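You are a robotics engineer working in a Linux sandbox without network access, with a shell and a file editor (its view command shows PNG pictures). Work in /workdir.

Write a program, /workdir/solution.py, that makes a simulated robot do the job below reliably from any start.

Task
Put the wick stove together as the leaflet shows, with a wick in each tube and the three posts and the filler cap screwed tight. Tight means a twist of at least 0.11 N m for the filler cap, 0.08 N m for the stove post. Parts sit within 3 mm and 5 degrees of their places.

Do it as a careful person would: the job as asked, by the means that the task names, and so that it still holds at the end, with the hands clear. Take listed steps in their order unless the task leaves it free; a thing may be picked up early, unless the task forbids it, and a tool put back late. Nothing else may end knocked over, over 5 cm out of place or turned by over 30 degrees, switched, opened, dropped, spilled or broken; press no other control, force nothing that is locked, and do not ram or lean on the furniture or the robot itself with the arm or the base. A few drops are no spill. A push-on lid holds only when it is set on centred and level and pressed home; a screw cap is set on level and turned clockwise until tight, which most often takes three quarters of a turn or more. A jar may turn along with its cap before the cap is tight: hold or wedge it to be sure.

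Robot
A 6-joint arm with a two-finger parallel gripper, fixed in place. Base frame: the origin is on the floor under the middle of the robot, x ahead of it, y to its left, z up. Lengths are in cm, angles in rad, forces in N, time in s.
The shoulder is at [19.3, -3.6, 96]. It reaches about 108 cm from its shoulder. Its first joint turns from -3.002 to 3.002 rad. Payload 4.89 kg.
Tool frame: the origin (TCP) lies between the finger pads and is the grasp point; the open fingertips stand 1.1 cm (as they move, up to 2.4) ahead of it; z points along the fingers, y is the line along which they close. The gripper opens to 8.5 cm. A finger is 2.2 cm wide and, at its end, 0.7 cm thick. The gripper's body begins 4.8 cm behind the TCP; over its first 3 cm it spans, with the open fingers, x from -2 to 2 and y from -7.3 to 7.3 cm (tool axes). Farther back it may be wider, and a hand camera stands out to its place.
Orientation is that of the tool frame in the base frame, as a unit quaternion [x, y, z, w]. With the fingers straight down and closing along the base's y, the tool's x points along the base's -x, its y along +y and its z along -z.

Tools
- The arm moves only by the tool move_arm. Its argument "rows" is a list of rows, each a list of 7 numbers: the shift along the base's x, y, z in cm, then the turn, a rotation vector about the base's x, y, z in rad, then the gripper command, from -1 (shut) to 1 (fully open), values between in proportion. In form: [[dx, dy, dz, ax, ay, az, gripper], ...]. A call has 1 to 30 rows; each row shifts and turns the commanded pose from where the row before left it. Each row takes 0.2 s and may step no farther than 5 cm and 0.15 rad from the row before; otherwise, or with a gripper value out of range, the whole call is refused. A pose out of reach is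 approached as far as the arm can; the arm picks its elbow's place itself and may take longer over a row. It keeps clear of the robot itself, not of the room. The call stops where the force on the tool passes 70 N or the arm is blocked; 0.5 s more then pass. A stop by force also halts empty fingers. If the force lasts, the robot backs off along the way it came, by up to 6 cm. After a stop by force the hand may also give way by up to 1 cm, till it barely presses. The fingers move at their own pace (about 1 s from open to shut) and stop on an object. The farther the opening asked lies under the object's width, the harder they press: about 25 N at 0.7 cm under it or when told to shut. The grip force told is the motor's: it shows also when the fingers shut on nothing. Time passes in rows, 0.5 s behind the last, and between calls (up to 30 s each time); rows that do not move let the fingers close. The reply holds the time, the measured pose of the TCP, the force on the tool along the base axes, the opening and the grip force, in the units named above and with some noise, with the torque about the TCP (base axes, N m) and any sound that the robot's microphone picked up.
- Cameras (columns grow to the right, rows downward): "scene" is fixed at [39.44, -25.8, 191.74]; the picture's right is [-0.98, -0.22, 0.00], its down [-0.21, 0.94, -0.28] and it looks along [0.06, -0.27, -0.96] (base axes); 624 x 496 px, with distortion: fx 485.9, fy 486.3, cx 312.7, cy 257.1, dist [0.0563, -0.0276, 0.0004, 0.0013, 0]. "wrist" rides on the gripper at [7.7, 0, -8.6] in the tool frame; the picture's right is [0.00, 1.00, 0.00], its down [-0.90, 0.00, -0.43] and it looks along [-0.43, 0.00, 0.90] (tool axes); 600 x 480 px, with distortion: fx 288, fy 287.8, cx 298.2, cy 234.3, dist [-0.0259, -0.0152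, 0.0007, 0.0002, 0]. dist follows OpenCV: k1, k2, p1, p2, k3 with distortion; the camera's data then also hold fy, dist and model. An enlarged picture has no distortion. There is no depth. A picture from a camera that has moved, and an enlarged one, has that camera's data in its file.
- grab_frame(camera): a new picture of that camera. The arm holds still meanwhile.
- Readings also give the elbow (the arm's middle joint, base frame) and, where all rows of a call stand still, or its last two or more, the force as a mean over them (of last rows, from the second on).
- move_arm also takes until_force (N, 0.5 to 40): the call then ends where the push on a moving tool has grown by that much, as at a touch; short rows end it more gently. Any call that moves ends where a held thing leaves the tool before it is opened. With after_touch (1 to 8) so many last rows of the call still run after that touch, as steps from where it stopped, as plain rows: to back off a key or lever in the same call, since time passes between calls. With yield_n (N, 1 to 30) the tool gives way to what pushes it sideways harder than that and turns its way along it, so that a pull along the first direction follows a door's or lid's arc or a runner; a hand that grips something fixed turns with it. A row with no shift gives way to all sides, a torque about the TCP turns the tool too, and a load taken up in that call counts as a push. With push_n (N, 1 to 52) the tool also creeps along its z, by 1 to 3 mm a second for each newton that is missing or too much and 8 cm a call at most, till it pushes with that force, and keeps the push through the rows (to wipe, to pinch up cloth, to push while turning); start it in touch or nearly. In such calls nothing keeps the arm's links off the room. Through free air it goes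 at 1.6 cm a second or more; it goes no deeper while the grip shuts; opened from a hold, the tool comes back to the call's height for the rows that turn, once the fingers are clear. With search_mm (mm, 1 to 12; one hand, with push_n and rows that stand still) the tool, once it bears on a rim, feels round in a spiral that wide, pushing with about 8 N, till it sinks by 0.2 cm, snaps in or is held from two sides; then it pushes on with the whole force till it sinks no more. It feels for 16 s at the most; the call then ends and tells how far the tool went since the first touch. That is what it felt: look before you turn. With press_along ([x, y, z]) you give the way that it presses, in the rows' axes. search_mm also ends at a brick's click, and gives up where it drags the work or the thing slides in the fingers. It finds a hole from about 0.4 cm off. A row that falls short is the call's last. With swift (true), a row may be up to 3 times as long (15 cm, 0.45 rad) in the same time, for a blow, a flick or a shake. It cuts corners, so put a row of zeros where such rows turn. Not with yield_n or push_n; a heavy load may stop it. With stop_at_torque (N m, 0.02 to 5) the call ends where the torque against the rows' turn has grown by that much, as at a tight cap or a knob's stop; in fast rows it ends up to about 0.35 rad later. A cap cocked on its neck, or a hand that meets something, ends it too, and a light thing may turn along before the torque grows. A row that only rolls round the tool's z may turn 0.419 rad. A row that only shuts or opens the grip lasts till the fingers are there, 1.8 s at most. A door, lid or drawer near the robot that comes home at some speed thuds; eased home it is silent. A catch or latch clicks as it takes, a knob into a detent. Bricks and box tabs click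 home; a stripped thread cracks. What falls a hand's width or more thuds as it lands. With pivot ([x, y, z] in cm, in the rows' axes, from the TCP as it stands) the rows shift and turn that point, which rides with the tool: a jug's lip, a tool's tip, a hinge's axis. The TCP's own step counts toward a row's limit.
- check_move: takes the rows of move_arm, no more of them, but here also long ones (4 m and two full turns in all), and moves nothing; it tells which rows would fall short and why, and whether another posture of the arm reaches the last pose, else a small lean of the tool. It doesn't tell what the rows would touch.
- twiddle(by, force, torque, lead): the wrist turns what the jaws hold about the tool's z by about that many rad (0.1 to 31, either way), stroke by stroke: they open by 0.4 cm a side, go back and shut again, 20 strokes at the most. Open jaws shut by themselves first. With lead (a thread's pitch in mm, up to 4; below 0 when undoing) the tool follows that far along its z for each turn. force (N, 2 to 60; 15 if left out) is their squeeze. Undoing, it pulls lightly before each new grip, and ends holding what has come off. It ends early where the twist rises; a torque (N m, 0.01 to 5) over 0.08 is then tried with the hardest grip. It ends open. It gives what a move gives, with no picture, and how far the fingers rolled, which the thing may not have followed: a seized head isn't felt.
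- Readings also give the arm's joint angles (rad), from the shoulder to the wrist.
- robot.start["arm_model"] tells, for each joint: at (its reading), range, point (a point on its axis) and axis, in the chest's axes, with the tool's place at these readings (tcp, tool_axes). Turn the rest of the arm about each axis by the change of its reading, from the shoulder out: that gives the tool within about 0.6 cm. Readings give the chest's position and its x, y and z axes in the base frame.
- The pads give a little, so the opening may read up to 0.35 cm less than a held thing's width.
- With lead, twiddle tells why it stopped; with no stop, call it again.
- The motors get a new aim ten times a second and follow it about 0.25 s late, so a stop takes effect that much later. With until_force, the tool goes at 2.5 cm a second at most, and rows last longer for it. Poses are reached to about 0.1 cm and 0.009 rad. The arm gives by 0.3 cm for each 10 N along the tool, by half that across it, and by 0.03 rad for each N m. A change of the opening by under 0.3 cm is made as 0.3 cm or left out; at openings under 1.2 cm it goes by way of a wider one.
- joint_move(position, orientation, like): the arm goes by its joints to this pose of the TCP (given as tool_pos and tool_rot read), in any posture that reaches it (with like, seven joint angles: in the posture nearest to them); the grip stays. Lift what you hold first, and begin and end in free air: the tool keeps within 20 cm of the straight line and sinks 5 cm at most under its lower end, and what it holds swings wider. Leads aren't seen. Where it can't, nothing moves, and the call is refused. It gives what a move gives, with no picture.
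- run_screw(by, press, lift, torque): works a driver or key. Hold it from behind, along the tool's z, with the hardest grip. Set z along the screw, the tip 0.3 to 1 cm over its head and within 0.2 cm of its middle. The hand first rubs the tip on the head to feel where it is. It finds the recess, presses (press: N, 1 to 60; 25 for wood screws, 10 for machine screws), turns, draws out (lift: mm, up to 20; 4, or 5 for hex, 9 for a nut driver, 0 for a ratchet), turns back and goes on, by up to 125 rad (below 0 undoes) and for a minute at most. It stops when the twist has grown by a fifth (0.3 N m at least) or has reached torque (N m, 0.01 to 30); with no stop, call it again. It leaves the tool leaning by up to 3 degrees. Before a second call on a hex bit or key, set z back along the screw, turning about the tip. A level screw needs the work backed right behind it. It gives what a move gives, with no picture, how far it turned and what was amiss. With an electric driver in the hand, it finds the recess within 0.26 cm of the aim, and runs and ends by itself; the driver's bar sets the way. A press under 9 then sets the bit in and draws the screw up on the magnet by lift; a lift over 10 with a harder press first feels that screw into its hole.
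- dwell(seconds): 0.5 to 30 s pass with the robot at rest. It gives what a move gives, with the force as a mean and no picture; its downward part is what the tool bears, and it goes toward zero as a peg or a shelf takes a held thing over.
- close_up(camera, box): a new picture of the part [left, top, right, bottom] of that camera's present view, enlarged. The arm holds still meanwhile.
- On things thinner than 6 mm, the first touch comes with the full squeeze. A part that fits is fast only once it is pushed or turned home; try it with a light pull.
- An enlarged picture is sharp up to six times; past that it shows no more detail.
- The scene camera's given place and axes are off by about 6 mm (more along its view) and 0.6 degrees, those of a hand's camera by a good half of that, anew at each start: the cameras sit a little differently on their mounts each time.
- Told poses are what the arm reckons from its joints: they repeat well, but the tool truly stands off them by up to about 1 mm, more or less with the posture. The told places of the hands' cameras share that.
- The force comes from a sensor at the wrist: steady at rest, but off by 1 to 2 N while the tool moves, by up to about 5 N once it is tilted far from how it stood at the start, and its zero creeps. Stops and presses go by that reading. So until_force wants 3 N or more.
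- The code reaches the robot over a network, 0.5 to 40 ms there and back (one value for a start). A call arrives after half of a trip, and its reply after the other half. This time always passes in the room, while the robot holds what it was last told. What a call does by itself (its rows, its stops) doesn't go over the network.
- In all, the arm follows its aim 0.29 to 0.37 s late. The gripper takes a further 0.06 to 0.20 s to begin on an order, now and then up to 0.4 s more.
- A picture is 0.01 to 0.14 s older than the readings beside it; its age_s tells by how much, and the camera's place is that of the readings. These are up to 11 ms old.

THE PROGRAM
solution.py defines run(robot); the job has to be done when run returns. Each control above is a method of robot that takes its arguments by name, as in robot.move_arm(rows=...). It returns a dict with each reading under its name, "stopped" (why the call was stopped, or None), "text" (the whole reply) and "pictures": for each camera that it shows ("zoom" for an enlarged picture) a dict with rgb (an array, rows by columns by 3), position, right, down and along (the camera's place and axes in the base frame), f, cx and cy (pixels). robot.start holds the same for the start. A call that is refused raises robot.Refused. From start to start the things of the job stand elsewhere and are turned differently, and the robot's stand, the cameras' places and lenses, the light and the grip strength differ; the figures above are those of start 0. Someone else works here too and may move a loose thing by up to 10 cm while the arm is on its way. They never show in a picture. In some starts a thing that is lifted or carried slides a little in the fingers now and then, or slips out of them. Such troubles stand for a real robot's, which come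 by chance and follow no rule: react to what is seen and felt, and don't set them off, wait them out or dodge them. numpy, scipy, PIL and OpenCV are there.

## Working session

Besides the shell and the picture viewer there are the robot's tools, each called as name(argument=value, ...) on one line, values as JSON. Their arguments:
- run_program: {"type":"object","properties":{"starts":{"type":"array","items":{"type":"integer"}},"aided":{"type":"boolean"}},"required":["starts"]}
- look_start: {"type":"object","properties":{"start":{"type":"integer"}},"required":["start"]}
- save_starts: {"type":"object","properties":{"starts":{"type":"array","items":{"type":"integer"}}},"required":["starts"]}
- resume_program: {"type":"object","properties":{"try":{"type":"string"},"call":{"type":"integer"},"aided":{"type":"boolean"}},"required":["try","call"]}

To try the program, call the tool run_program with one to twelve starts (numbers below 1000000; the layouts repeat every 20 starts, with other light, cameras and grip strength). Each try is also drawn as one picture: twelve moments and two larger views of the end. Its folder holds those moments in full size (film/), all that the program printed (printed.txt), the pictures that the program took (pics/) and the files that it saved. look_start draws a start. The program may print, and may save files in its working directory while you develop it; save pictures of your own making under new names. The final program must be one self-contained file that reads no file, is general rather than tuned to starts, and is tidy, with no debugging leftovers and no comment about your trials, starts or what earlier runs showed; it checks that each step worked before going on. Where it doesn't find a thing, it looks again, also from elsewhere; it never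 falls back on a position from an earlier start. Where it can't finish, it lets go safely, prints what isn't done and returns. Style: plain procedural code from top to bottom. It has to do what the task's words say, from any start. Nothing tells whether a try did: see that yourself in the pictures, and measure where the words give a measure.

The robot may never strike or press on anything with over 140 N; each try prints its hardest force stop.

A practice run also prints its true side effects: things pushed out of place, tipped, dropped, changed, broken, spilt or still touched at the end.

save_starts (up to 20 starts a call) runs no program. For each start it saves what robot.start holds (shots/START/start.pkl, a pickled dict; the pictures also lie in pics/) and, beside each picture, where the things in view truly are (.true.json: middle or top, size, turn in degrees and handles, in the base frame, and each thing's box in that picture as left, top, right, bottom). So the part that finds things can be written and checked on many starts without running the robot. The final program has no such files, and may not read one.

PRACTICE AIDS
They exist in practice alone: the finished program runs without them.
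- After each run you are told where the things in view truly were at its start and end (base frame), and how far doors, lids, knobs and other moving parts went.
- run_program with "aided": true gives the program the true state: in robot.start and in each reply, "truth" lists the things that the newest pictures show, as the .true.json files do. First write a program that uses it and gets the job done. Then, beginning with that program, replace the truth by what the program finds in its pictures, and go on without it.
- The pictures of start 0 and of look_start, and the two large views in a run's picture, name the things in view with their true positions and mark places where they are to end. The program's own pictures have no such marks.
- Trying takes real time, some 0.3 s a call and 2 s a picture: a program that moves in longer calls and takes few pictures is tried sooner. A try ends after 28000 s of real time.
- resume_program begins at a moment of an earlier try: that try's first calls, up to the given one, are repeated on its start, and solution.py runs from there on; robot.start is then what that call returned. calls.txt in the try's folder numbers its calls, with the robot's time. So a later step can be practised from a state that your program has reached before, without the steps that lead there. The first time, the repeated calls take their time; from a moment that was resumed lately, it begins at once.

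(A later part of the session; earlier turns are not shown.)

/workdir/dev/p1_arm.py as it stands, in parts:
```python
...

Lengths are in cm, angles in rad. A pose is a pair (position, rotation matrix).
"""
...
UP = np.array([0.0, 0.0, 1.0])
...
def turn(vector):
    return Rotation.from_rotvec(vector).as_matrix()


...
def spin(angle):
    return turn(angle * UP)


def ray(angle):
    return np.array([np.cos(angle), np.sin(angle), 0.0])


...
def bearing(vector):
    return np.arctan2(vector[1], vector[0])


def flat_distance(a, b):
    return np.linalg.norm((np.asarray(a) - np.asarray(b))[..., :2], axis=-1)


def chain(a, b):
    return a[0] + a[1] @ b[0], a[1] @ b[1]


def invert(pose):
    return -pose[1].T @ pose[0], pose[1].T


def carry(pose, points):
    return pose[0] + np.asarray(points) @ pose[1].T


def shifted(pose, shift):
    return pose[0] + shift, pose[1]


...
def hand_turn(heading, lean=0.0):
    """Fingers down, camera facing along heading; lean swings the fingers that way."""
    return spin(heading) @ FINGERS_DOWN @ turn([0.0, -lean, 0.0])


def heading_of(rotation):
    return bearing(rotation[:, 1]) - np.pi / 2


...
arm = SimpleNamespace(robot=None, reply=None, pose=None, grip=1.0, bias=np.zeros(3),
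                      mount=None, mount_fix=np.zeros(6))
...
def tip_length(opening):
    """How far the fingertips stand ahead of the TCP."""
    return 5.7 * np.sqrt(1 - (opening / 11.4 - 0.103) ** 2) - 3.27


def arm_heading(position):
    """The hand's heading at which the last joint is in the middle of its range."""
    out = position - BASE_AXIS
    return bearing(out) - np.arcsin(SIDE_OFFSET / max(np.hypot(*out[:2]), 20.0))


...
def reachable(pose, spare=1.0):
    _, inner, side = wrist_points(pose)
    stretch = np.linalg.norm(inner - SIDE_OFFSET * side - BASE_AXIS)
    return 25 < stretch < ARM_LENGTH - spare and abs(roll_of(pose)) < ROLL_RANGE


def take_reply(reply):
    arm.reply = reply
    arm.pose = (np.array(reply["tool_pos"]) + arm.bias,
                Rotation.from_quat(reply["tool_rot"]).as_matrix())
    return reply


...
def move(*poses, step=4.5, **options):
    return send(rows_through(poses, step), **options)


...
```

run_program(starts=[2], aided=true)

```text
start 2: the program ran to its end; ended at 199 s after 127 calls; force stops 0; side effects: none; picture: runs/007_start2/film.png
truly, at the start (base frame, cm): stove tank middle [57.3, -50.7, 77.6], turned -141.0 degrees; burner plate middle [78.7, -43.6, 74.4], turned -142.0 degrees; stiff wick middle [67.2, -20.4, 76.3], turned -133.0 degrees; stiff wick middle [64.7, -23.0, 76.3], turned -133.0 degrees; stiff wick middle [62.3, -25.6, 76.3], turned -133.0 degrees; stiff wick middle [59.8, -28.3, 76.3], turned -133.0 degrees; stiff wick middle [70.0, -23.0, 76.3], turned -133.0 degrees; stiff wick middle [67.5, -25.6, 76.3], turned -133.0 degrees; stiff wick middle [65.0, -28.2, 76.3], turned -133.0 degrees; stiff wick middle [62.6, -30.9, 76.3], turned -133.0 degrees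; narrow chimney middle [80.5, -10.7, 76.5], turned -70.0 degrees; middle chimney middle [47.4, -66.0, 77.4], turned -132.0 degrees; green jacket middle [43.2, -79.6, 78.3], turned 44.0 degrees; flame spreader middle [25.0, -78.7, 74.5], turned -124.0 degrees; pan ring middle [88.7, -27.9, 74.2], turned -115.0 degrees; filler cap middle [36.9, -44.4, 73.8], turned -64.0 degrees
truly, at the end (base frame, cm): stove tank middle [57.3, -50.7, 77.6], turned -141.0 degrees; burner plate middle [78.7, -43.5, 74.4], turned -141.0 degrees; stiff wick middle [67.2, -20.4, 76.3], turned -133.0 degrees; stiff wick middle [64.7, -23.0, 76.3], turned -133.0 degrees; stiff wick middle [62.3, -25.6, 76.3], turned -133.0 degrees; stiff wick middle [59.9, -28.2, 76.3], turned -132.0 degrees; stiff wick middle [70.0, -22.9, 76.3], turned -133.0 degrees; stiff wick middle [67.5, -25.6, 76.3], turned -133.0 degrees; stiff wick middle [65.1, -28.2, 76.3], turned -133.0 degrees; stiff wick middle [62.6, -30.9, 76.3], turned -133.0 degrees; narrow chimney middle [80.5, -10.5, 76.5], turned -70.0 degrees; middle chimney middle [47.4, -66.0, 77.4], turned -132.0 degrees; green jacket middle [43.2, -79.6, 78.3], turned 44.0 degrees; flame spreader middle [25.0, -78.6, 74.5], turned -125.0 degrees; pan ring middle [88.7, -27.9, 74.2], turned -115.0 degrees; filler cap middle [36.9, -44.3, 73.8], turned -64.0 degrees
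```

```bash
cd /workdir/dev; cut -c1-150 ../runs/007_start2/log.txt; cat > mt.py <<'E'
import cv2,numpy as np,sys
def mont(ims,name,cols=3,size=(600,480)):
    ims=[cv2.resize(i,size,interpolation=cv2.INTER_AREA) for i in ims]
    while len(ims)%cols: ims.append(ims[0]*0)
    cv2.imwrite(f'/workdir/view/{name}.png',np.vstack([np.hstack(ims[i:i+cols]) for i in range(0,len(ims),cols)]))
if __name__=='__main__':
    mont([cv2.imread(f) for f in sys.argv[3:]],sys.argv[1],int(sys.argv[2]))
E
python3 - <<'E'
import pickle; from mt import *
log=pickle.load(open('../runs/007_start2/log.pkl','rb'))
mont([l[2]['rgb'][...,::-1] for l in log if ' ' not in l[0]][:8],'a',4,(500,400))
mont([l[2]['rgb'][...,::-1] for l in log if ' ' in l[0]],'b',4,(450,360))
E
```

```text
cap None
width 2.96 27.9 [-0.1  0.4 -0.2]
None
weight [ 0.4 -0.1 -1.3] [ 0.02  0.06 -0.03] 2.96
None [ 74.03  -4.92 116.03] [-0.618, 0.393, 0.0, 1.899, 3.56, 0.428, -0.274]
None [ 74.    -4.91 115.99] [-0.656, 0.347, 0.0, 1.817, 2.491, 0.058, -1.244]
stopped in row 14: the force on the tool changed by as much as was asked; the commanded pose now lies on the row's line, as far along as the tool got 
plate None
width 2.31 27.5 [-0.2  0.4  0. ]
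None
weight [ 0.3 -0.1 -2.1] [ 0.02  0.03 -0.01] 2.31
None [ 74.03  -5.02 115.99] [-0.621, 0.393, 0.0, 1.895, 3.552, 0.421, -0.286]
None [ 74.06  -5.03 116.03] [-0.656, 0.353, 0.0, 1.815, 2.522, 0.058, -1.213]
stopped in row 14: the force on the tool changed by as much as was asked; the commanded pose now lies on the row's line, as far along as the tool got 
spreader None
width 1.77 27.5 [-0.6  0.4  2.8]
None
weight [ 0.5  0.3 -1.7] [-0.04  0.05 -0.02] 1.77
None [ 73.98  -4.87 115.92] [-0.62, 0.398, 0.0, 1.897, 3.573, 0.421, -0.271]
None [ 73.96  -4.87 115.94] [-0.656, 0.363, 0.0, 1.822, 2.604, 0.056, -1.148]
stopped in row 14: the force on the tool changed by as much as was asked; the commanded pose now lies on the row's line, as far along as the tool got 
wick None
width 0.77 27.9 [ 0.5 -0.1 -0.4]
None
weight [ 0.   0.4 -1. ] [-0.05  0.02 -0.02] 0.77
None [ 73.97  -5.09 116.1 ] [-0.625, 0.394, 0.0, 1.894, 3.559, 0.414, -0.281]
None [ 74.04  -5.07 115.99] [-0.658, 0.36, 0.0, 1.817, 2.56, 0.054, -1.187]
stopped in row 14: the force on the tool changed by as much as was asked; the commanded pose now lies on the row's line, as far along as the tool got 
[]
narrow None
width 5.68 27.6 [0.3 0.4 0.2]
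None
weight [ 0.1 -0.2 -1.9] [ 0.03  0.01 -0.01] 5.68
None [ 73.98  -5.   116.03] [-0.621, 0.393, 0.0, 1.895, 3.552, 0.415, -0.29]
None [ 73.98  -5.02 115.99] [-0.658, 0.34, 0.0, 1.813, 2.443, 0.058, -1.285]
stopped in row 15: the force on the tool changed by as much as was asked; the commanded pose now lies on the row's line, as far along as the tool got 
```

View /workdir/view/a.png

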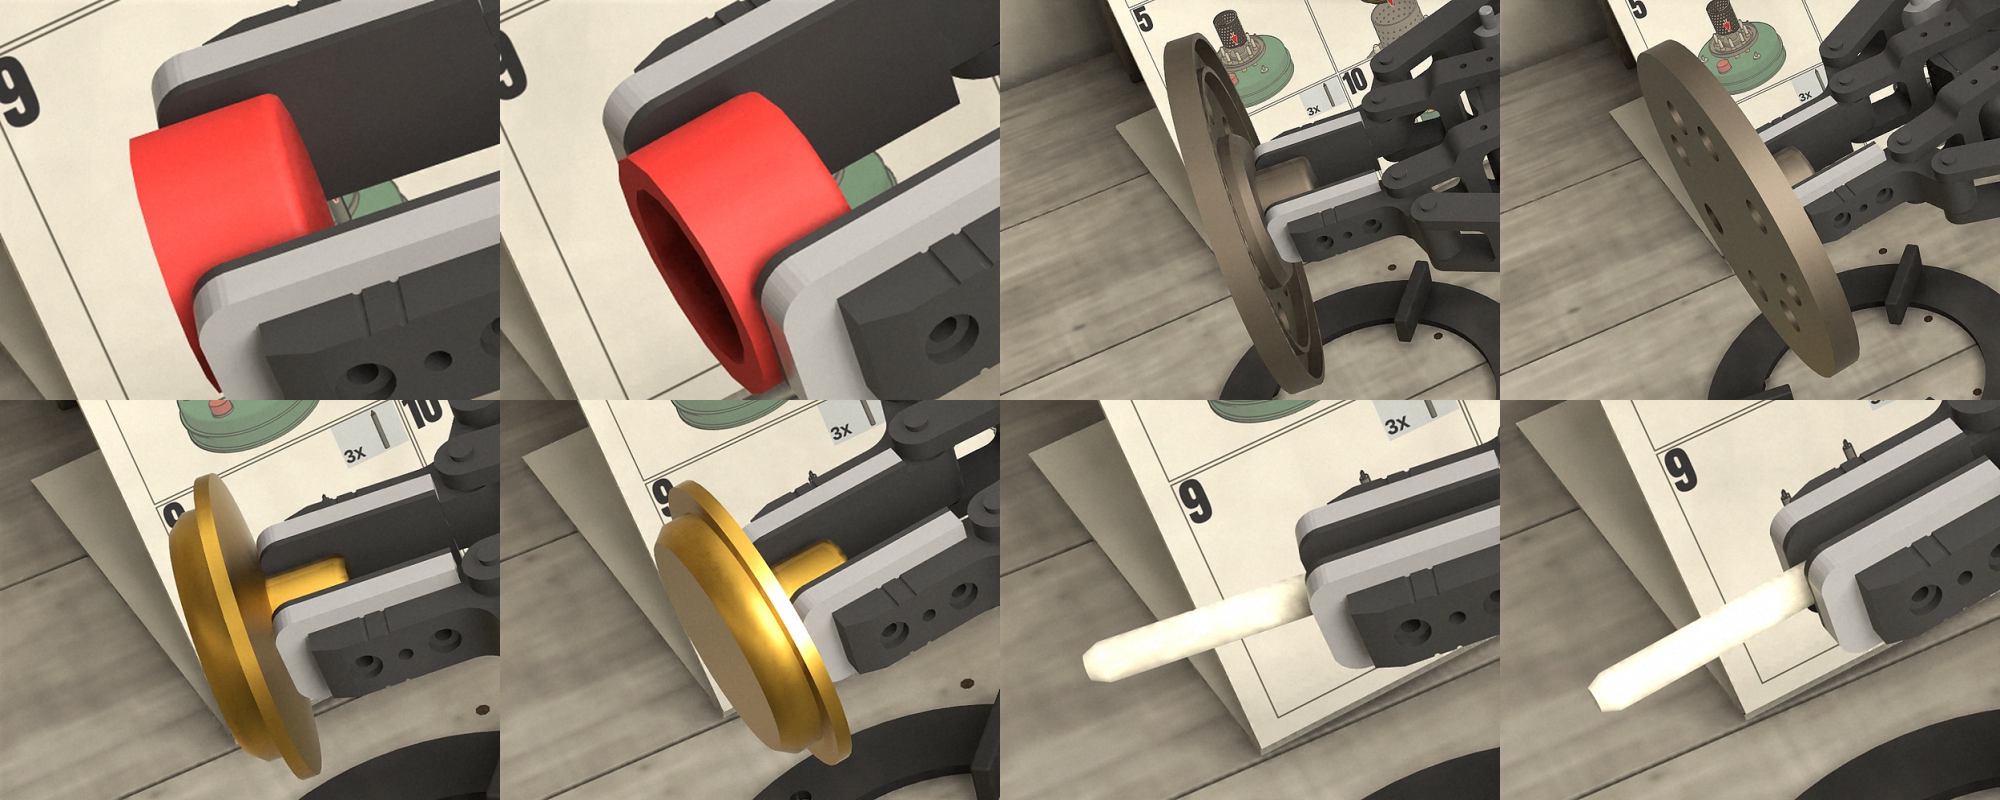

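View /workdir/view/b.png

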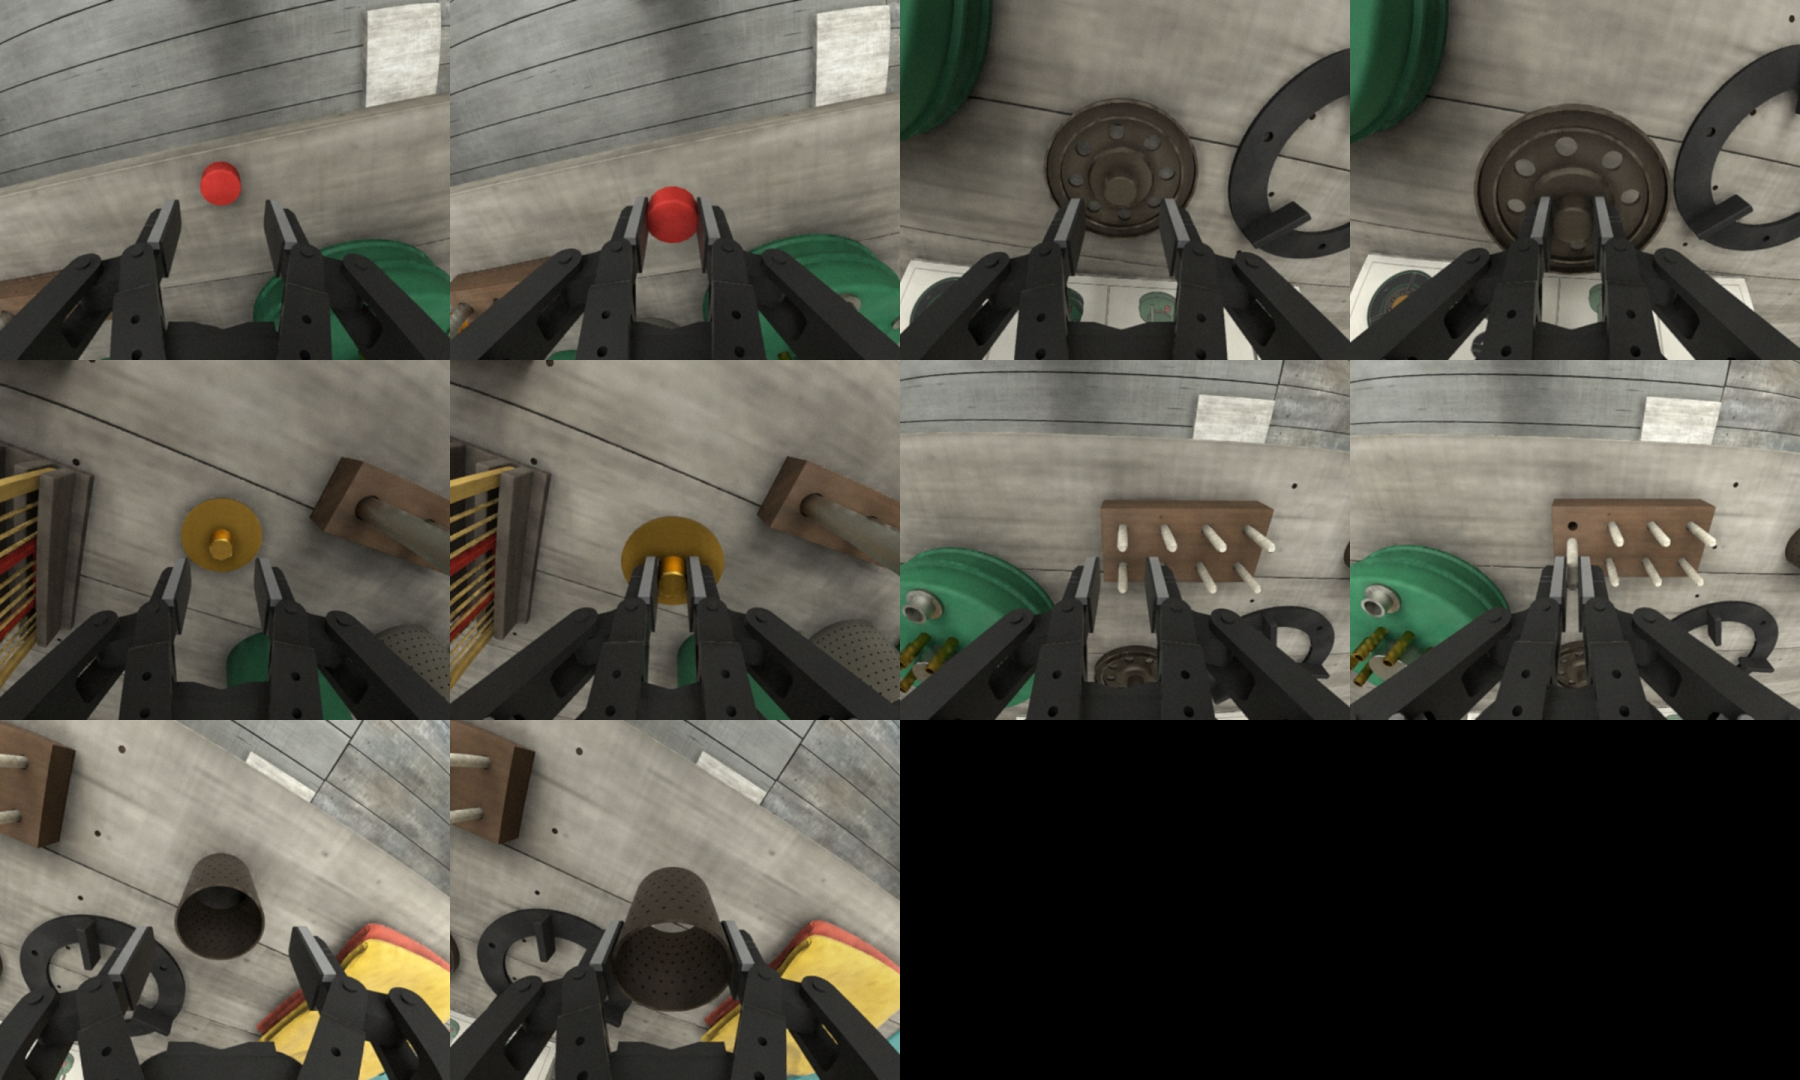

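```bash
cd /workdir/dev
cat > p2_vision.py <<'E'
# ---------------------------------------------------------------- shapes
# A shape has solids, which hide what lies behind them, and edges to look for in pictures.


def barrel(radius, low, high, bore=0.0, at=(0.0, 0.0)):
    return SimpleNamespace(round=True, radius=radius, bore=bore, low=low, high=high,
                           at=np.array([at[0], at[1], 0.0]))


def brick(low, high, angle=0.0):
    return SimpleNamespace(round=False, low=np.array(low, float), high=np.array(high, float),
                           axes=spin(angle))


def hoop(radius, z, at=(0.0, 0.0)):
    """Points and tangents of a level circle."""
    count = int(np.clip(14 * radius, 20, 90))
    angles = (np.arange(count) + 0.5) * 2 * np.pi / count
    cos, sin, zero = np.cos(angles), np.sin(angles), np.zeros(count)
    return np.stack([at[0] + radius * cos, at[1] + radius * sin, z + zero, -sin, cos, zero], 1)


def line(start, end, count=12):
    along = np.subtract(end, start)
    points = start + np.outer((np.arange(count) + 0.5) / count, along)
    return np.hstack([points, np.tile(along / np.linalg.norm(along), (count, 1))])


def shape(solids, edges, flanks=()):
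    """Flanks are barrels whose two outlines count as edges, too."""
    return SimpleNamespace(solids=list(solids), edges=np.vstack(edges), flanks=list(flanks))


def slab_span(start, along, low, high):
    """The part of each segment that lies between two planes."""
    along = np.where(np.abs(along) < 1e-9, 1e-9, along)
    a, b = (low - start) / along, (high - start) / along
    return np.minimum(a, b), np.maximum(a, b)


def hidden(points, eye, solids, shrink=0.02):
    """Tells for each point whether a solid stands between it and the eye."""
    blocked = np.zeros(len(points), bool)
    for solid in solids:
        if solid.round:
            start, along = points - solid.at, eye - points
            enter, leave = slab_span(start[:, 2], along[:, 2], solid.low + shrink, solid.high - shrink)
            enter, leave = np.maximum(enter, 0), np.minimum(leave, 1)
            start, along = start[:, :2], along[:, :2]
            closest = -(start * along).sum(1) / ((along * along).sum(1) + 1e-9)
            near, first, last = (np.linalg.norm(start + t[:, None] * along, axis=1)
                                 for t in (np.clip(closest, enter, leave), enter, leave))
            blocked |= ((enter < leave) & (near < solid.radius - shrink)
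                        & (np.maximum(first, last) > solid.bore + shrink * (solid.bore > 0)))
        else:
            enter, leave = slab_span(points @ solid.axes, (eye - points) @ solid.axes,
                                     solid.low + shrink, solid.high - shrink)
            blocked |= np.maximum(enter.max(1), 0) < np.minimum(leave.min(1), 1)
    return blocked


def hand_solids(opening):
    """Fingers, links and palm in the tool frame."""
    half, tip = opening / 2, tip_length(opening)
    solids = [brick((-3.8, -4.3, -14), (3.8, 4.3, -5.6))]
    for angle in (0, np.pi):
        solids.append(brick((-1.25, half - 0.06, tip - 4.0), (1.25, half + 1.4, tip + 0.12), angle))
        solids.append(brick((-2.1, 0.4 * half, -9.0), (2.1, 7.4, tip - 4.3), angle))
    return solids


def outline(view, form, pose):
    """The edge points of a shape that the view can see, and their tangents, in its own frame."""
    eye = carry(invert(pose), view.pose[0])
    edges = [form.edges]
    for flank in form.flanks:
        distance = flat_distance(eye, flank.at)
        if distance > 1.5 * flank.radius:
            for side in (-1, 1):
                angle = bearing(eye - flank.at) + side * np.arccos(flank.radius / distance)
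                foot = flank.at + flank.radius * ray(angle)
                count = int(np.clip(5 * (flank.high - flank.low), 6, 30))
                edges.append(line(foot + flank.low * UP, foot + flank.high * UP, count))
    edges = np.vstack(edges)
    edges = edges[~hidden(edges[:, :3], eye, form.solids)]
    points = carry(pose, edges[:, :3])
    keep = in_view(view, points, 4)
    for place, solids in view.blockers:
        back = invert(place)
        keep &= ~hidden(carry(back, points), carry(back, view.pose[0]), solids)
    return edges[keep, :3], edges[keep, 3:]


# ---------------------------------------------------------------- pictures


def make_view(picture):
    axes = np.array([picture["right"], picture["down"], picture["along"]], float).T
    told = (np.array(picture["position"], float), Rotation.from_matrix(axes).as_matrix())
    rgb = np.asarray(picture["rgb"], np.float32)
    tone = np.log(cv2.GaussianBlur(rgb, (0, 0), 0.9) + 15)
    slopes = [cv2.Sobel(tone, -1, *order) / 8 for order in ((1, 0), (0, 1))]
    return SimpleNamespace(
        rgb=rgb, slopes=slopes, told=told, pose=told, blockers=[],
        focal=np.array([picture["f"], picture.get("fy", picture["f"])]),
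        centre=np.array([picture["cx"], picture["cy"]]), dist=picture.get("dist"))


def project(view, points):
    local = (points - view.pose[0]) @ view.pose[1]
    flat = local[..., :2] / np.maximum(local[..., 2:], 1e-3)
    if view.dist is not None:
        k1, k2, p1, p2 = view.dist[:4]
        x, y = np.clip(flat[..., 0], -9, 9), np.clip(flat[..., 1], -9, 9)
        r2 = np.minimum(x * x + y * y, 2.2)
        scale = 1 + k1 * r2 + k2 * r2 * r2
        flat = np.stack([x * scale + 2 * p1 * x * y + p2 * (r2 + 2 * x * x),
                         y * scale + 2 * p2 * x * y + p1 * (r2 + 2 * y * y)], -1)
    return flat * view.focal + view.centre


def in_view(view, points, margin=0):
    pixels = project(view, points)
    return ((pixels >= margin) & (pixels <= np.array(view.rgb.shape[1::-1]) - 1 - margin)).all(-1)


def pixel_size(view, point):
    return (point - view.pose[0]) @ view.pose[1][:, 2] / view.focal[0]


def sample(image, pixels):
    """The image at an array of pixel places with two leading axes."""
    return cv2.remap(image, pixels.astype(np.float32), None, cv2.INTER_LINEAR)


def normals_in(view, points, tangents):
    along = project(view, points + 0.01 * tangents) - project(view, points)
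    along /= np.linalg.norm(along, axis=-1, keepdims=True) + 1e-9
    return np.stack([along[..., 1], -along[..., 0]], -1)


def edge_field(gx, gy, soft=0.06):
    """Edge direction as a doubled angle, with a length that saturates with the contrast."""
    xx, xy, yy = (gx * gx).sum(-1), (gx * gy).sum(-1), (gy * gy).sum(-1)
    strength = np.sqrt(xx + yy) + 1e-6
    return np.dstack([xx - yy, 2 * xy]) / (strength * (strength + soft))[..., None]


# ---------------------------------------------------------------- fitting shapes to pictures


def sweep(views, form, poses, shifts, step):
    """The best of the poses, each tried at all the shifts, which lie a step apart."""
    scores = np.zeros((len(poses), len(shifts)))
    for view in views:
        blur = max(0.4 * step / pixel_size(view, poses[0][0]), 0.5)
        field = cv2.GaussianBlur(edge_field(*view.slopes), (0, 0), blur)
        for score, pose in zip(scores, poses):
            points, tangents = outline(view, form, pose)
            if len(points) < 10:
                continue
            every = len(points) // 350 + 1
            points = carry(pose, points[::every])
            nx, ny = normals_in(view, points, tangents[::every] @ pose[1].T).T
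            seen = sample(field, project(view, points + shifts[:, None]))
            score += (seen[..., 0] * (nx * nx - ny * ny) + seen[..., 1] * 2 * nx * ny).mean(1)
    best, shift = np.unravel_index(scores.argmax(), scores.shape)
    return shifted(poses[best], shifts[shift])


def grid(step, *spans):
    """Shifts on a lattice that reaches out to each of the given vectors, either way."""
    shifts = np.zeros((1, 3))
    for span in spans:
        count = int(np.ceil(np.linalg.norm(span) / step))
        offsets = np.outer(np.linspace(-1, 1, 2 * count + 1), span)
        shifts = (shifts[:, None] + offsets).reshape(-1, 3)
    return shifts


def match_edges(view, form, pose, reach):
    """For each visible edge point: the nearest clear edge in the picture, and a weight."""
    local, tangents = outline(view, form, pose)
    if len(local) == 0:
        return local, np.zeros((0, 2)), np.zeros((0, 2)), np.zeros(0)
    points = carry(pose, local)
    pixels, normals = project(view, points), normals_in(view, points, tangents @ pose[1].T)
    along = normals[:, ::-1] * (-1, 1)
    offsets = np.arange(-reach - 1, reach + 1.01, 0.5)
    probes = pixels[:, None] + offsets[:, None] * normals[:, None]
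    gx, gy = (sum(sample(slope, probes + k * along[:, None]) for k in (-1.5, 0, 1.5)) / 3
              for slope in view.slopes)
    across, lengthwise = (np.linalg.norm(gx * d[:, :1, None] + gy * d[:, 1:, None], axis=2)
                          for d in (normals, along))
    before, middle, after = across[:, :-2], across[:, 1:-1], across[:, 2:]
    peak = (middle >= before) & (middle > after) & (lengthwise[:, 1:-1] < 0.6 * middle)
    clarity = peak * np.clip(middle - 0.015, 0, None) / (middle + 0.04)
    best = (clarity * np.exp(-(offsets[1:-1] / reach) ** 2)).argmax(1)
    before, middle, after, weight = (a[np.arange(len(best)), best] for a in (before, middle, after, clarity))
    offset = offsets[best + 1] + np.clip(0.25 * (after - before) / (2 * middle - before - after + 1e-9), -0.5, 0.5)
    return local, pixels + offset[:, None] * normals, normals, weight


def solve(misses, weights, values, spreads, scale):
    """Robust least squares; each value is drawn toward zero according to its spread."""
    values, free = values.copy(), np.flatnonzero(spreads)
    for _ in range(4):
        miss = misses(values)
        slope = np.stack([(misses(values + 1e-4 * np.eye(len(values))[k]) - miss) / 1e-4 for k in free], 1)
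        trust = weights / (1 + (miss / scale) ** 2) ** 2
        pull = 1 / spreads[free] ** 2
        values[free] -= np.linalg.solve(slope.T @ (trust[:, None] * slope) + np.diag(pull),
                                        slope.T @ (trust * miss) + pull * values[free])
    return values


def refine(views, form, pose, spreads, axes=np.eye(3), reach=5.0, pivot=None):
    """Fits the pose to the edges. Spreads: how far it may shift and turn about the axes.

    Returns the pose and the share of its visible edges that the pictures bear out.
    """
    pivot = pose[0] if pivot is None else pivot

    def posed(values):
        swing = turn(axes @ values[3:])
        return pivot + swing @ (pose[0] - pivot) + axes @ values[:3], swing @ pose[1]

    def misses(values):
        place = posed(values)
        return np.concatenate([((project(view, carry(place, local)) - found) * normals).sum(1)
                               for view, (local, found, normals, _) in zip(views, matches)])

    values = np.zeros(6)
    for width in (reach, max(0.5 * reach, 2.5), 2.5, 2.0):
        matches = [match_edges(view, form, posed(values), width) for view in views]
        weights = np.concatenate([match[3] for match in matches])
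        if len(weights) < 15:
            return pose, 0.0
        values = solve(misses, weights, values, np.asarray(spreads, float), 0.6 * width)
    return posed(values), float(np.mean((np.abs(misses(values)) < 1.2) & (weights > 0.15)))


E
cat > devlib.py <<'E'
import pickle,sys,json,time
for _f in ('p1_arm.py','p2_vision.py'): exec(open('/workdir/dev/'+_f).read())
from mt import mont
np.set_printoptions(suppress=True,precision=3,linewidth=200)
def oldviews(run,name,st):
    x=pickle.load(open(f'/workdir/dev/cal{st}.pkl','rb')); V=[]
    for l in pickle.load(open(f'/workdir/runs/{run}_start{st}/log.pkl','rb')):
        if l[0]!=name: continue
        v=make_view(l[3] if run!='007' else l[2])
        if np.linalg.norm(v.told[0][2])<150: v.pose=chain(v.told,(x[:3],turn(-x[3:6])))
        V.append(v)
    return V,x
def draw(v,form,pose,gain=1.3,k=2):
    im=cv2.resize((v.rgb[...,::-1]*gain).clip(0,255).astype(np.uint8),None,fx=k,fy=k,interpolation=cv2.INTER_CUBIC)
    P,_=outline(v,form,pose)
    for u in project(v,carry(pose,P)): cv2.circle(im,tuple(np.round(((u+.5)*k-.5)*16).astype(int)),20,(255,0,255),-1,cv2.LINE_AA,4)
    return im
def fitdims(V,make,x0,pose,spreads=None,reach=5):
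    """make(x)->shape ; fits dims x plus xy/yaw"""
    x=np.r_[x0,0,0,0].astype(float); base=x.copy(); n=len(x0)
    sp=np.r_[np.ones(n)*.3 if spreads is None else spreads,.3,.3,.02]
    P=lambda x:(pose[0]+[x[n],x[n+1],0],spin(x[n+2])@pose[1])
    for w in (reach,reach,3,2.5,2,2):
        f=make(x[:n]); M=[]
        for v in V:
            loc,found,nor,wt=match_edges(v,f,P(x),w)
            d=np.linalg.norm(loc[:,None]-f.edges[None,:,:3],axis=2); ok=d.min(1)<1e-9
            M.append((d.argmin(1)[ok],found[ok],nor[ok],wt[ok]))
        def mis(d):
            e=make((base+d)[:n]).edges[:,:3]; e=carry(P(base+d),e)
            return np.concatenate([((project(v,e[m[0]])-m[1])*m[2]).sum(1) for v,m in zip(V,M)])
        W=np.concatenate([m[3] for m in M]); x=base+solve(mis,W,x-base,sp,.6*w)
    return x[:n],P(x),np.mean((np.abs(mis(x-base))<1.2)&(W>.15))
_hoop=hoop
def H(r,z,at=(0,0),n=60):
    a=(np.arange(n)+.5)*2*np.pi/n; c,s=np.cos(a),np.sin(a)
    return np.stack([at[0]+r*c,at[1]+r*s,z+0*a,-s,c,0*a],1)
E
cat > t4.py <<'E'
from devlib import *
V,x=oldviews('005','tank',2); ZT=x[8]-9.2
pose=(np.r_[x[6:8],ZT],spin(np.radians(-141-90)))
tubes=[3.7*ray(np.pi/8+k*np.pi/4) for k in range(8)]
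base=lambda:[H(.4,9.2,t,16) for t in tubes]+[H(.565,9.2,t,16) for t in tubes]
sol=[barrel(.565,6,9.2,.4,t) for t in tubes]
p,q=refine(V,shape(sol,base()),pose,[.3,.3,.3,0,0,.05]); print(p[0],np.degrees(bearing(p[1][:,0])),q)
# triangulate by hand-picked pixels in views 0..4 (600x480)
def tri(obs):
    A=np.zeros((3,3));b=np.zeros(3)
    for i,u in obs:
        v=V[i]; d=v.pose[1]@np.r_[(np.array(u)-v.centre)/v.focal,1]; d/=np.linalg.norm(d); M=np.eye(3)-np.outer(d,d); A+=M;b+=M@v.pose[0]
    return carry(invert(p),np.linalg.solve(A,b))
print('stud top',tri([(0,(502,119)),(1,(394,391)),(2,(172,374)),(4,(494,119))]))
print('washer',tri([(0,(498,113)),(1,(393,378)),(2,(174,359)),(4,(486,125))]))
print('neck',tri([(1,(518,232)),(2,(371,397)),(3,(331,397)),(4,(296,16))]))
print('flange',tri([(1,(511,222)),(2,(369,381)),(3,(331,380)),(4,(296,26))]))
print('boss',tri([(0,(295,241)),(1,(296,236)),(2,(303,234)),(4,(299,236))]))
pickle.dump(p,open('tankpose2.pkl','wb'))
E
python3 t4.py
```

```text
[ 57.281 -50.831  72.874] 129.02770720894353 0.82578125
stud top [ 4.111 -7.048  7.281]
washer [ 4.095 -7.103  6.32 ]
neck [ 7.987 -0.008  7.29 ]
flange [7.964 0.003 6.282]
boss [-0.009  0.007  7.787]
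```

```bash
cd /workdir/dev; cat > t5.py <<'E'
from devlib import *
V,x=oldviews('005','tank',2); ZT=x[8]-9.2; pose=pickle.load(open('tankpose2.pkl','rb'))
tubes=[3.7*ray(np.pi/8+k*np.pi/4) for k in range(8)]
def tank(d):
    rs,zs,rst,zw,rw,rn,zn,ro,ri,zf,rf,zb,rb,zt,rt,ti,to=d
    studs=[rs*ray(np.pi/3+k*2*np.pi/3) for k in range(3)]; neck=(rn,0)
    sol=[barrel(.565,6,9.2,.4,t) for t in tubes]+[barrel(rst,6,zs,0,s) for s in studs]+[barrel(ro,6,zn,ri,neck),barrel(rb,6,zb),barrel(rt-.1,0,zt)]
    e=[H(ti,9.2,t,16) for t in tubes]+[H(to,9.2,t,16) for t in tubes]+[H(rw,zw,s,24) for s in studs]+[H(rst,zs,s,12) for s in studs]+[H(ro,zn,neck,30),H(ri,zn,neck,30),H(rf,zf,neck,40),H(rb,zb),H(rt,zt)]
    return shape(sol,e)
d,p,q=fitdims(V,tank,[8.2,7.3,.25,6.3,.9,8,7.3,1,.75,6.3,1.5,7.8,2.45,5.6,9.9,.4,.565],pose,reach=4); print('tank',d,q)
ims=[draw(V[1],tank(d),p,1)]
def go(name,make,x0,c,yaw,reach=4,gain=1.6):
    V,_=oldviews('005',name,2); pose=(np.r_[c,ZT],spin(np.radians(yaw)))
    pose=sweep(V,make(np.array(x0,float)),[(pose[0],spin(a)@pose[1]) for a in ([0] if name not in('plate','ring') else np.arange(0,np.pi/4 if name=='plate' else 2.1,.02))],grid(.04,[.2,0,0],[0,.2,0]),.04)
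    d,p,q=fitdims(V,make,x0,pose,reach=reach); print(name,d,p[0],np.degrees(bearing(p[1][:,0])).round(1),round(q,2)); ims.append(draw(V[0],make(d),p,gain)); return d,p
def plate(d):
    ro,zr,ri,r2o,r2i,z2,zf,rh0,rh1,zh,rk,zk,rhole,rp=d
    holes=[rp*ray(k*np.pi/4) for k in range(8)]
    return shape([barrel(ro,0,zr,ri),barrel(r2o,0,z2,r2i),barrel(ro,0,zf),barrel(rh1,0,zh),barrel(1.2,0,zk)],[H(ro,zr),H(ri,zr),H(ro,0),H(r2o,z2),H(r2i,z2),H(r2o,zf),H(r2i,zf),H(ri,zf),H(rh1,zh),H(rh0,.6),H(rk,zk)]+[H(rhole,zf,h,20) for h in holes])
go('plate',plate,[6.05,.9,5.88,4.88,4.72,.8,.3,2.62,2.4,.9,1.1,2.7,.66,3.7],[78.72,-43.63],0,3)
def ring(d):
    ro,ri,t,rp,rh,f0,f1,fw,fz,ah=d
    holes=[rp*ray(ah+k*2*np.pi/3) for k in range(3)]; e=[H(ro,t,n=90),H(ri,t,n=90),H(ro,0,n=90),H(ri,0,n=90)]+[H(rh,t,h,20) for h in holes]; s=[barrel(ro,0,t,ri)]
    for k in range(3):
        a=k*2*np.pi/3; c=np.array([[f0,-fw,fz],[f1,-fw,fz],[f1,fw,fz],[f0,fw,fz]])@spin(a).T; s.append(brick((f0,-fw,t),(f1,fw,fz),a))
        e+=[line(c[i],c[(i+1)%4],(20,4)[i%2]) for i in range(4)]
    return shape(s,e)
go('ring',ring,[9.72,6.5,.35,8.2,.4,4.4,9.6,.3,2.4,np.pi/3],[88.8,-28.04],0,6)
def can(d): return shape([barrel(d[0],0,d[2],d[1])],[H(d[0],d[2]),H(d[1],d[2]),H(d[0],0),H(d[1],0)])
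go('narrow',can,[2.85,2.7,7],[80.52,-10.8],0); go('middle',can,[4.65,4.5,8.8],[47.34,-66.13],0); go('jacket',can,[5.8,5.65,10.6],[43.2,-79.77],0); ims=ims[:3]
go('spreader',lambda d:shape([barrel(d[0],d[2],d[1]),barrel(.9,1,d[4])],[H(d[0],d[1]),H(d[0],d[2]),H(d[3],d[4]),H(.9,d[5])]),[3.2,1,.75,.85,2.85,1.2],[24.95,-78.8],0,gain=1)
go('cap',lambda d:shape([barrel(d[0],0,d[2])],[H(d[1],d[2]),H(d[0],0)]),[1.5,1.45,1.45],[36.9,-44.42],0); ims.pop()
mont(ims,'a',2,(900,720))
E
python3 t5.py
```

```text
tank [8.211 7.499 0.195 6.285 0.913 7.997 7.419 1.055 0.756 6.295 1.612 7.955 2.4   5.672 9.971 0.373 0.577] 0.9477050413844996
plate [6.057 0.754 5.849 4.853 4.749 0.665 0.284 2.653 2.406 0.969 1.154 2.618 0.621 3.704] [ 78.691 -43.668  72.868] 15.5 0.58
ring [9.757 6.627 0.34  8.25  0.385 4.646 9.642 0.383 2.29  1.05 ] [ 88.807 -28.028  72.868] 34.9 0.87
narrow [2.855 2.681 6.995] [ 80.503 -10.83   72.868] 0.0 0.62
middle [4.668 4.468 8.827] [ 47.343 -66.142  72.868] -0.0 0.6
jacket [ 5.753  5.577 10.586] [ 43.141 -79.698  72.868] -0.0 0.94
spreader [3.206 0.953 0.952 0.857 2.805 1.269] [ 24.911 -78.811  72.868] 0.0 0.59
cap [1.544 1.478 1.314] [ 36.908 -44.416  72.868] -0.0 0.69
```

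View /workdir/view/a.png

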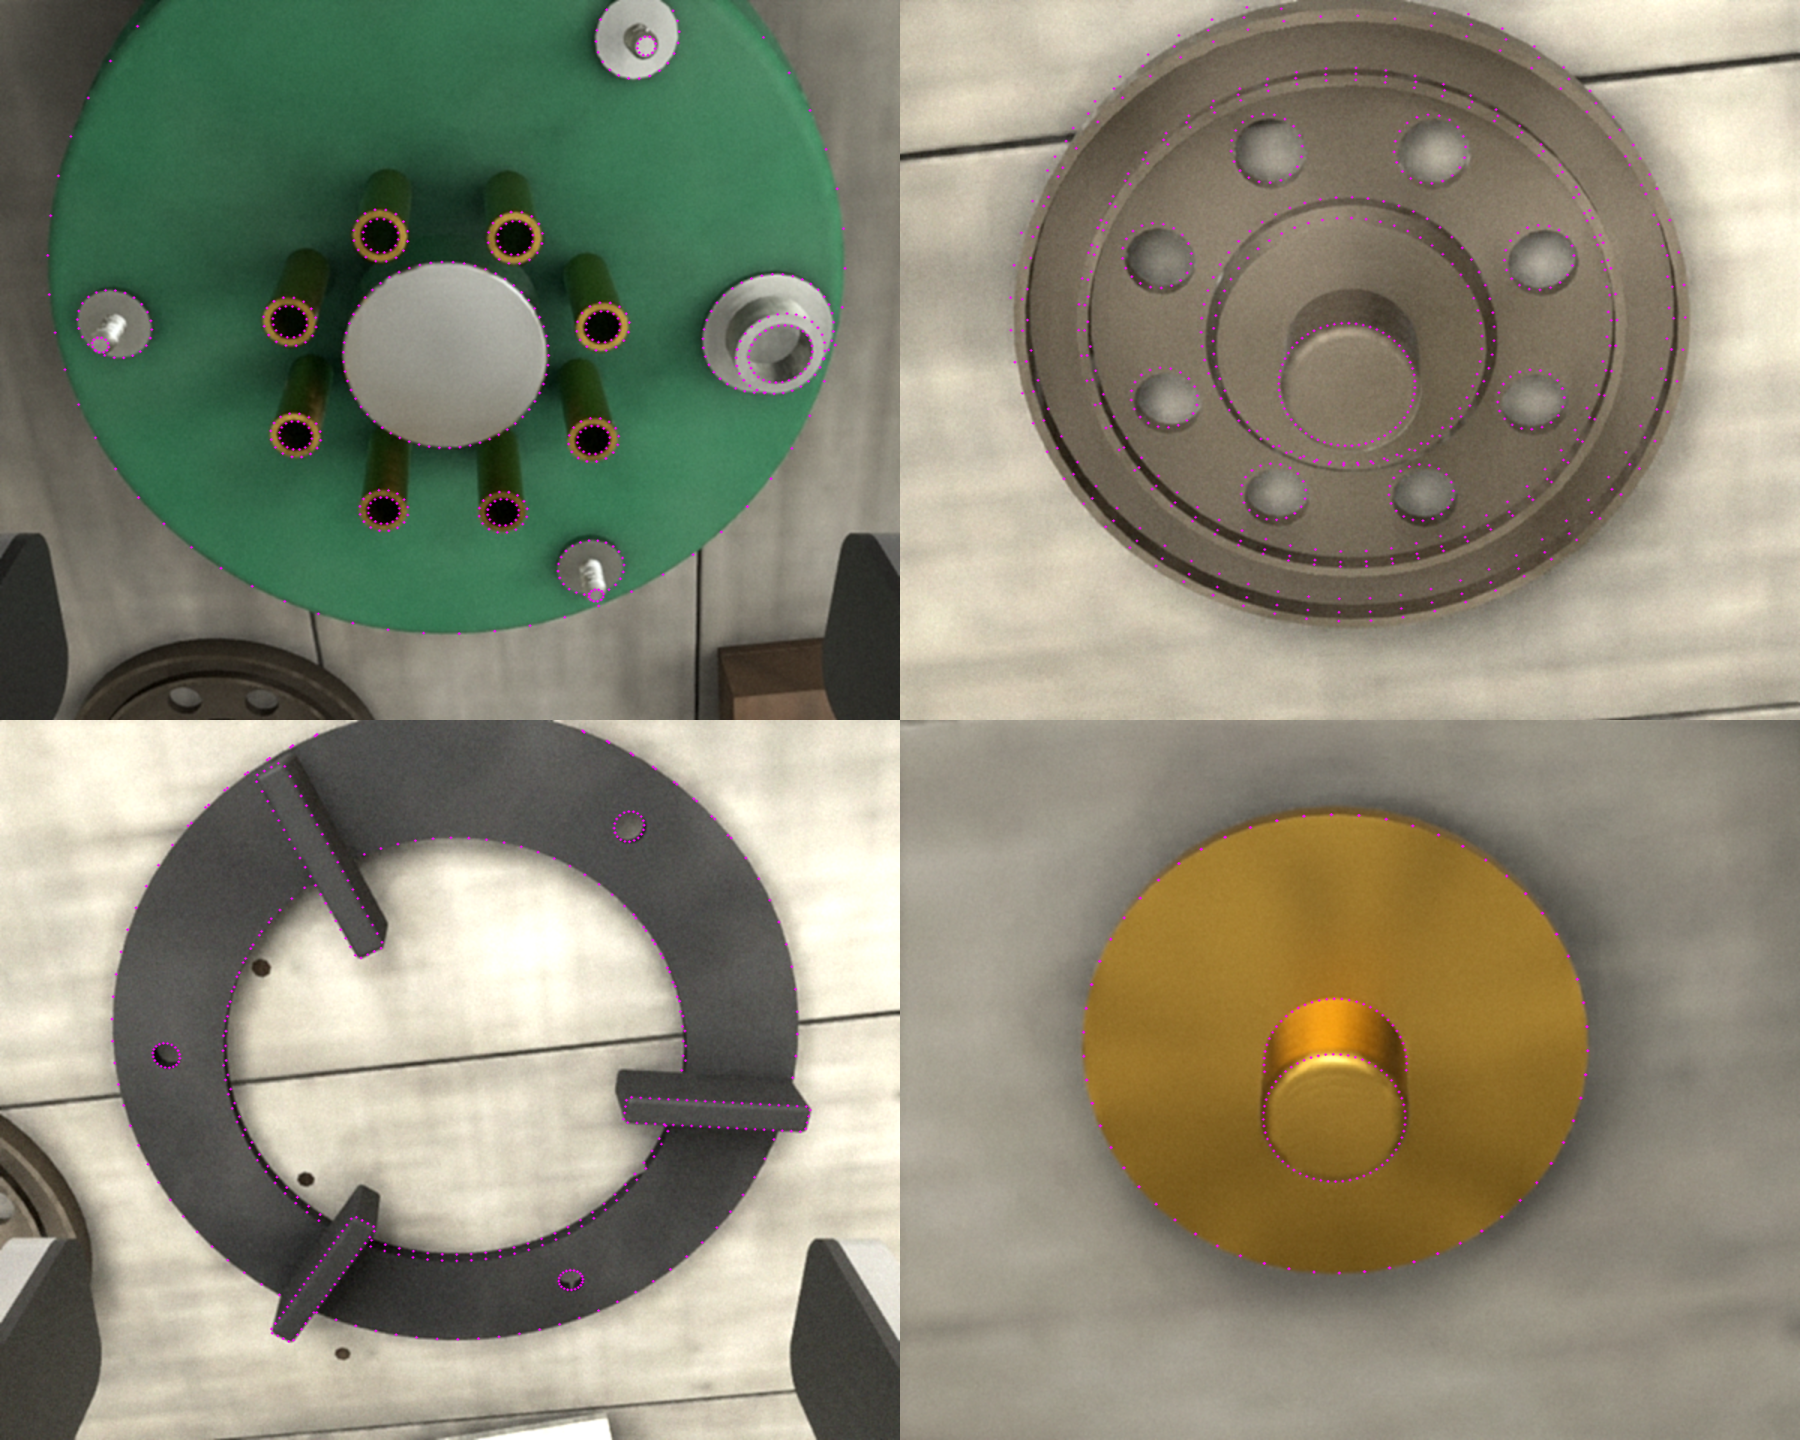

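```bash
cd /workdir/dev
python3 - <<'E'
s=open('p2_vision.py').read()
s=s.replace("""    tone = np.log(cv2.GaussianBlur(rgb, (0, 0), 0.9) + 15)
    slopes = [cv2.Sobel(tone, -1, *order) / 8 for order in ((1, 0), (0, 1))]
""","""    smooth, level = cv2.GaussianBlur(rgb, (0, 0), 0.8), cv2.GaussianBlur(rgb, (0, 0), 4) + 15
    slopes = [cv2.Sobel(smooth, -1, *order) / (8 * level) for order in ((1, 0), (0, 1))]
""")
open('p2_vision.py','w').write(s)
E
cat > probe2.py <<'E'
import pickle
def run(robot):
    arm.robot=robot; take_reply(robot.start); log=[]
    T={t['name']:np.array(t['centre']) for t in robot.start['truth']}
    move((np.r_[arm.pose[0][:2],106],arm.pose[1]))
    for name,c,rad,d in (('plate',T['burner plate'],6.8,24),('ring',T['pan ring'],10.5,28),('narrow',T['narrow chimney'],5.5,24),('wicks',np.array([48.2,-25.7,77]),4.5,22),('middle',T['middle chimney'],7.5,28),('jacket',T['green jacket'],9,30),('posts',np.array([18.5,-58.2,82]),9,30),('post',np.array([21.9,-54.6,87]),3,22),('cap',T['filler cap'],3.6,33),('spreader',T['flame spreader'],4.5,33)):
        for roll,lean in ((-2,0),(-1,.35),(0,0),(1,.35),(2,0),(2.8,0)):
            R=hand_turn(arm_heading(c)+roll,lean); al=R@[-.43,0,.903]
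            p=(c-al*(d+6*lean)-R@[7.7,0,-8.6],R)
            if not reachable(p): continue
            move(p); h=288*rad/(d+6*lean)
            r=robot.close_up(camera='wrist',box=[298-h*1.25,234-h,298+h*1.25,234+h])
            log.append((name,0,0,r['pictures']['zoom']))
        move((np.r_[arm.pose[0][:2],102],hand_turn(heading_of(arm.pose[1]))))
    pickle.dump(log,open('log.pkl','wb'))
E
cat p1_arm.py probe2.py > ../solution.py; python3 t4.py | head -1; python3 t5.py | head -1
```

```text
[ 57.283 -50.829  72.877] 129.03473993232475 0.98671875
tank [8.211 7.497 0.19  6.286 0.906 7.997 7.419 1.047 0.766 6.3   1.603 7.958 2.386 5.677 9.972 0.394 0.565] 0.9597441685477803
```

run_program(starts=[14], aided=true)

```text
start 14: the program ran to its end; ended at 194 s after 135 calls; force stops 0; side effects: none; picture: runs/008_start14/film.png
truly, at the start (base frame, cm): stove tank middle [40.6, -49.6, 77.6], turned -138.0 degrees; burner plate middle [61.6, -40.2, 74.4], turned 60.0 degrees; stiff wick middle [49.3, -21.8, 76.3], turned -133.0 degrees; stiff wick middle [46.8, -24.4, 76.3], turned -133.0 degrees; stiff wick middle [44.4, -27.1, 76.3], turned -133.0 degrees; stiff wick middle [41.9, -29.7, 76.3], turned -133.0 degrees; stiff wick middle [52.1, -24.4, 76.3], turned -133.0 degrees; stiff wick middle [49.6, -27.0, 76.3], turned -133.0 degrees; stiff wick middle [47.2, -29.7, 76.3], turned -133.0 degrees; stiff wick middle [44.7, -32.3, 76.3], turned -133.0 degrees; narrow chimney middle [62.2, -12.2, 76.5], turned -29.0 degrees; middle chimney middle [29.0, -68.1, 77.4], turned -107.0 degrees; green jacket middle [40.4, -78.5, 78.3], turned 29.0 degrees; flame spreader middle [5.0, -73.3, 74.5], turned -33.0 degrees; pan ring middle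 [74.6, -22.5, 74.2], turned -40.0 degrees; filler cap middle [11.9, -56.7, 73.8], turned 47.0 degrees
truly, at the end (base frame, cm): stove tank middle [40.6, -49.6, 77.6], turned -138.0 degrees; burner plate middle [61.6, -40.2, 74.4], turned 60.0 degrees; stiff wick middle [49.3, -21.8, 76.3], turned -133.0 degrees; stiff wick middle [52.1, -24.4, 76.3], turned -133.0 degrees; narrow chimney middle [62.2, -12.2, 76.5], turned -29.0 degrees; middle chimney middle [29.0, -68.1, 77.4], turned -107.0 degrees; green jacket middle [40.4, -78.5, 78.3], turned 29.0 degrees; flame spreader middle [5.0, -73.3, 74.5], turned -33.0 degrees; pan ring middle [74.6, -22.5, 74.2], turned -40.0 degrees; filler cap middle [11.9, -56.7, 73.8], turned 47.0 degrees; stove post middle [21.9, -54.6, 80.9], turned -134.0 degrees; stove post middle [18.5, -58.2, 80.9], turned -134.0 degrees; stove post middle [15.0, -61.8, 80.9], turned -134.0 degrees; grooved post middle [-7.6, -81.8, 83.2], turned -135.0 degrees; grooved post middle [-11.2, -85.5, 83.2], turned -135.0 degrees; door panel middle [7.3, -93.1, 80.7], turned -45.0 degrees
```

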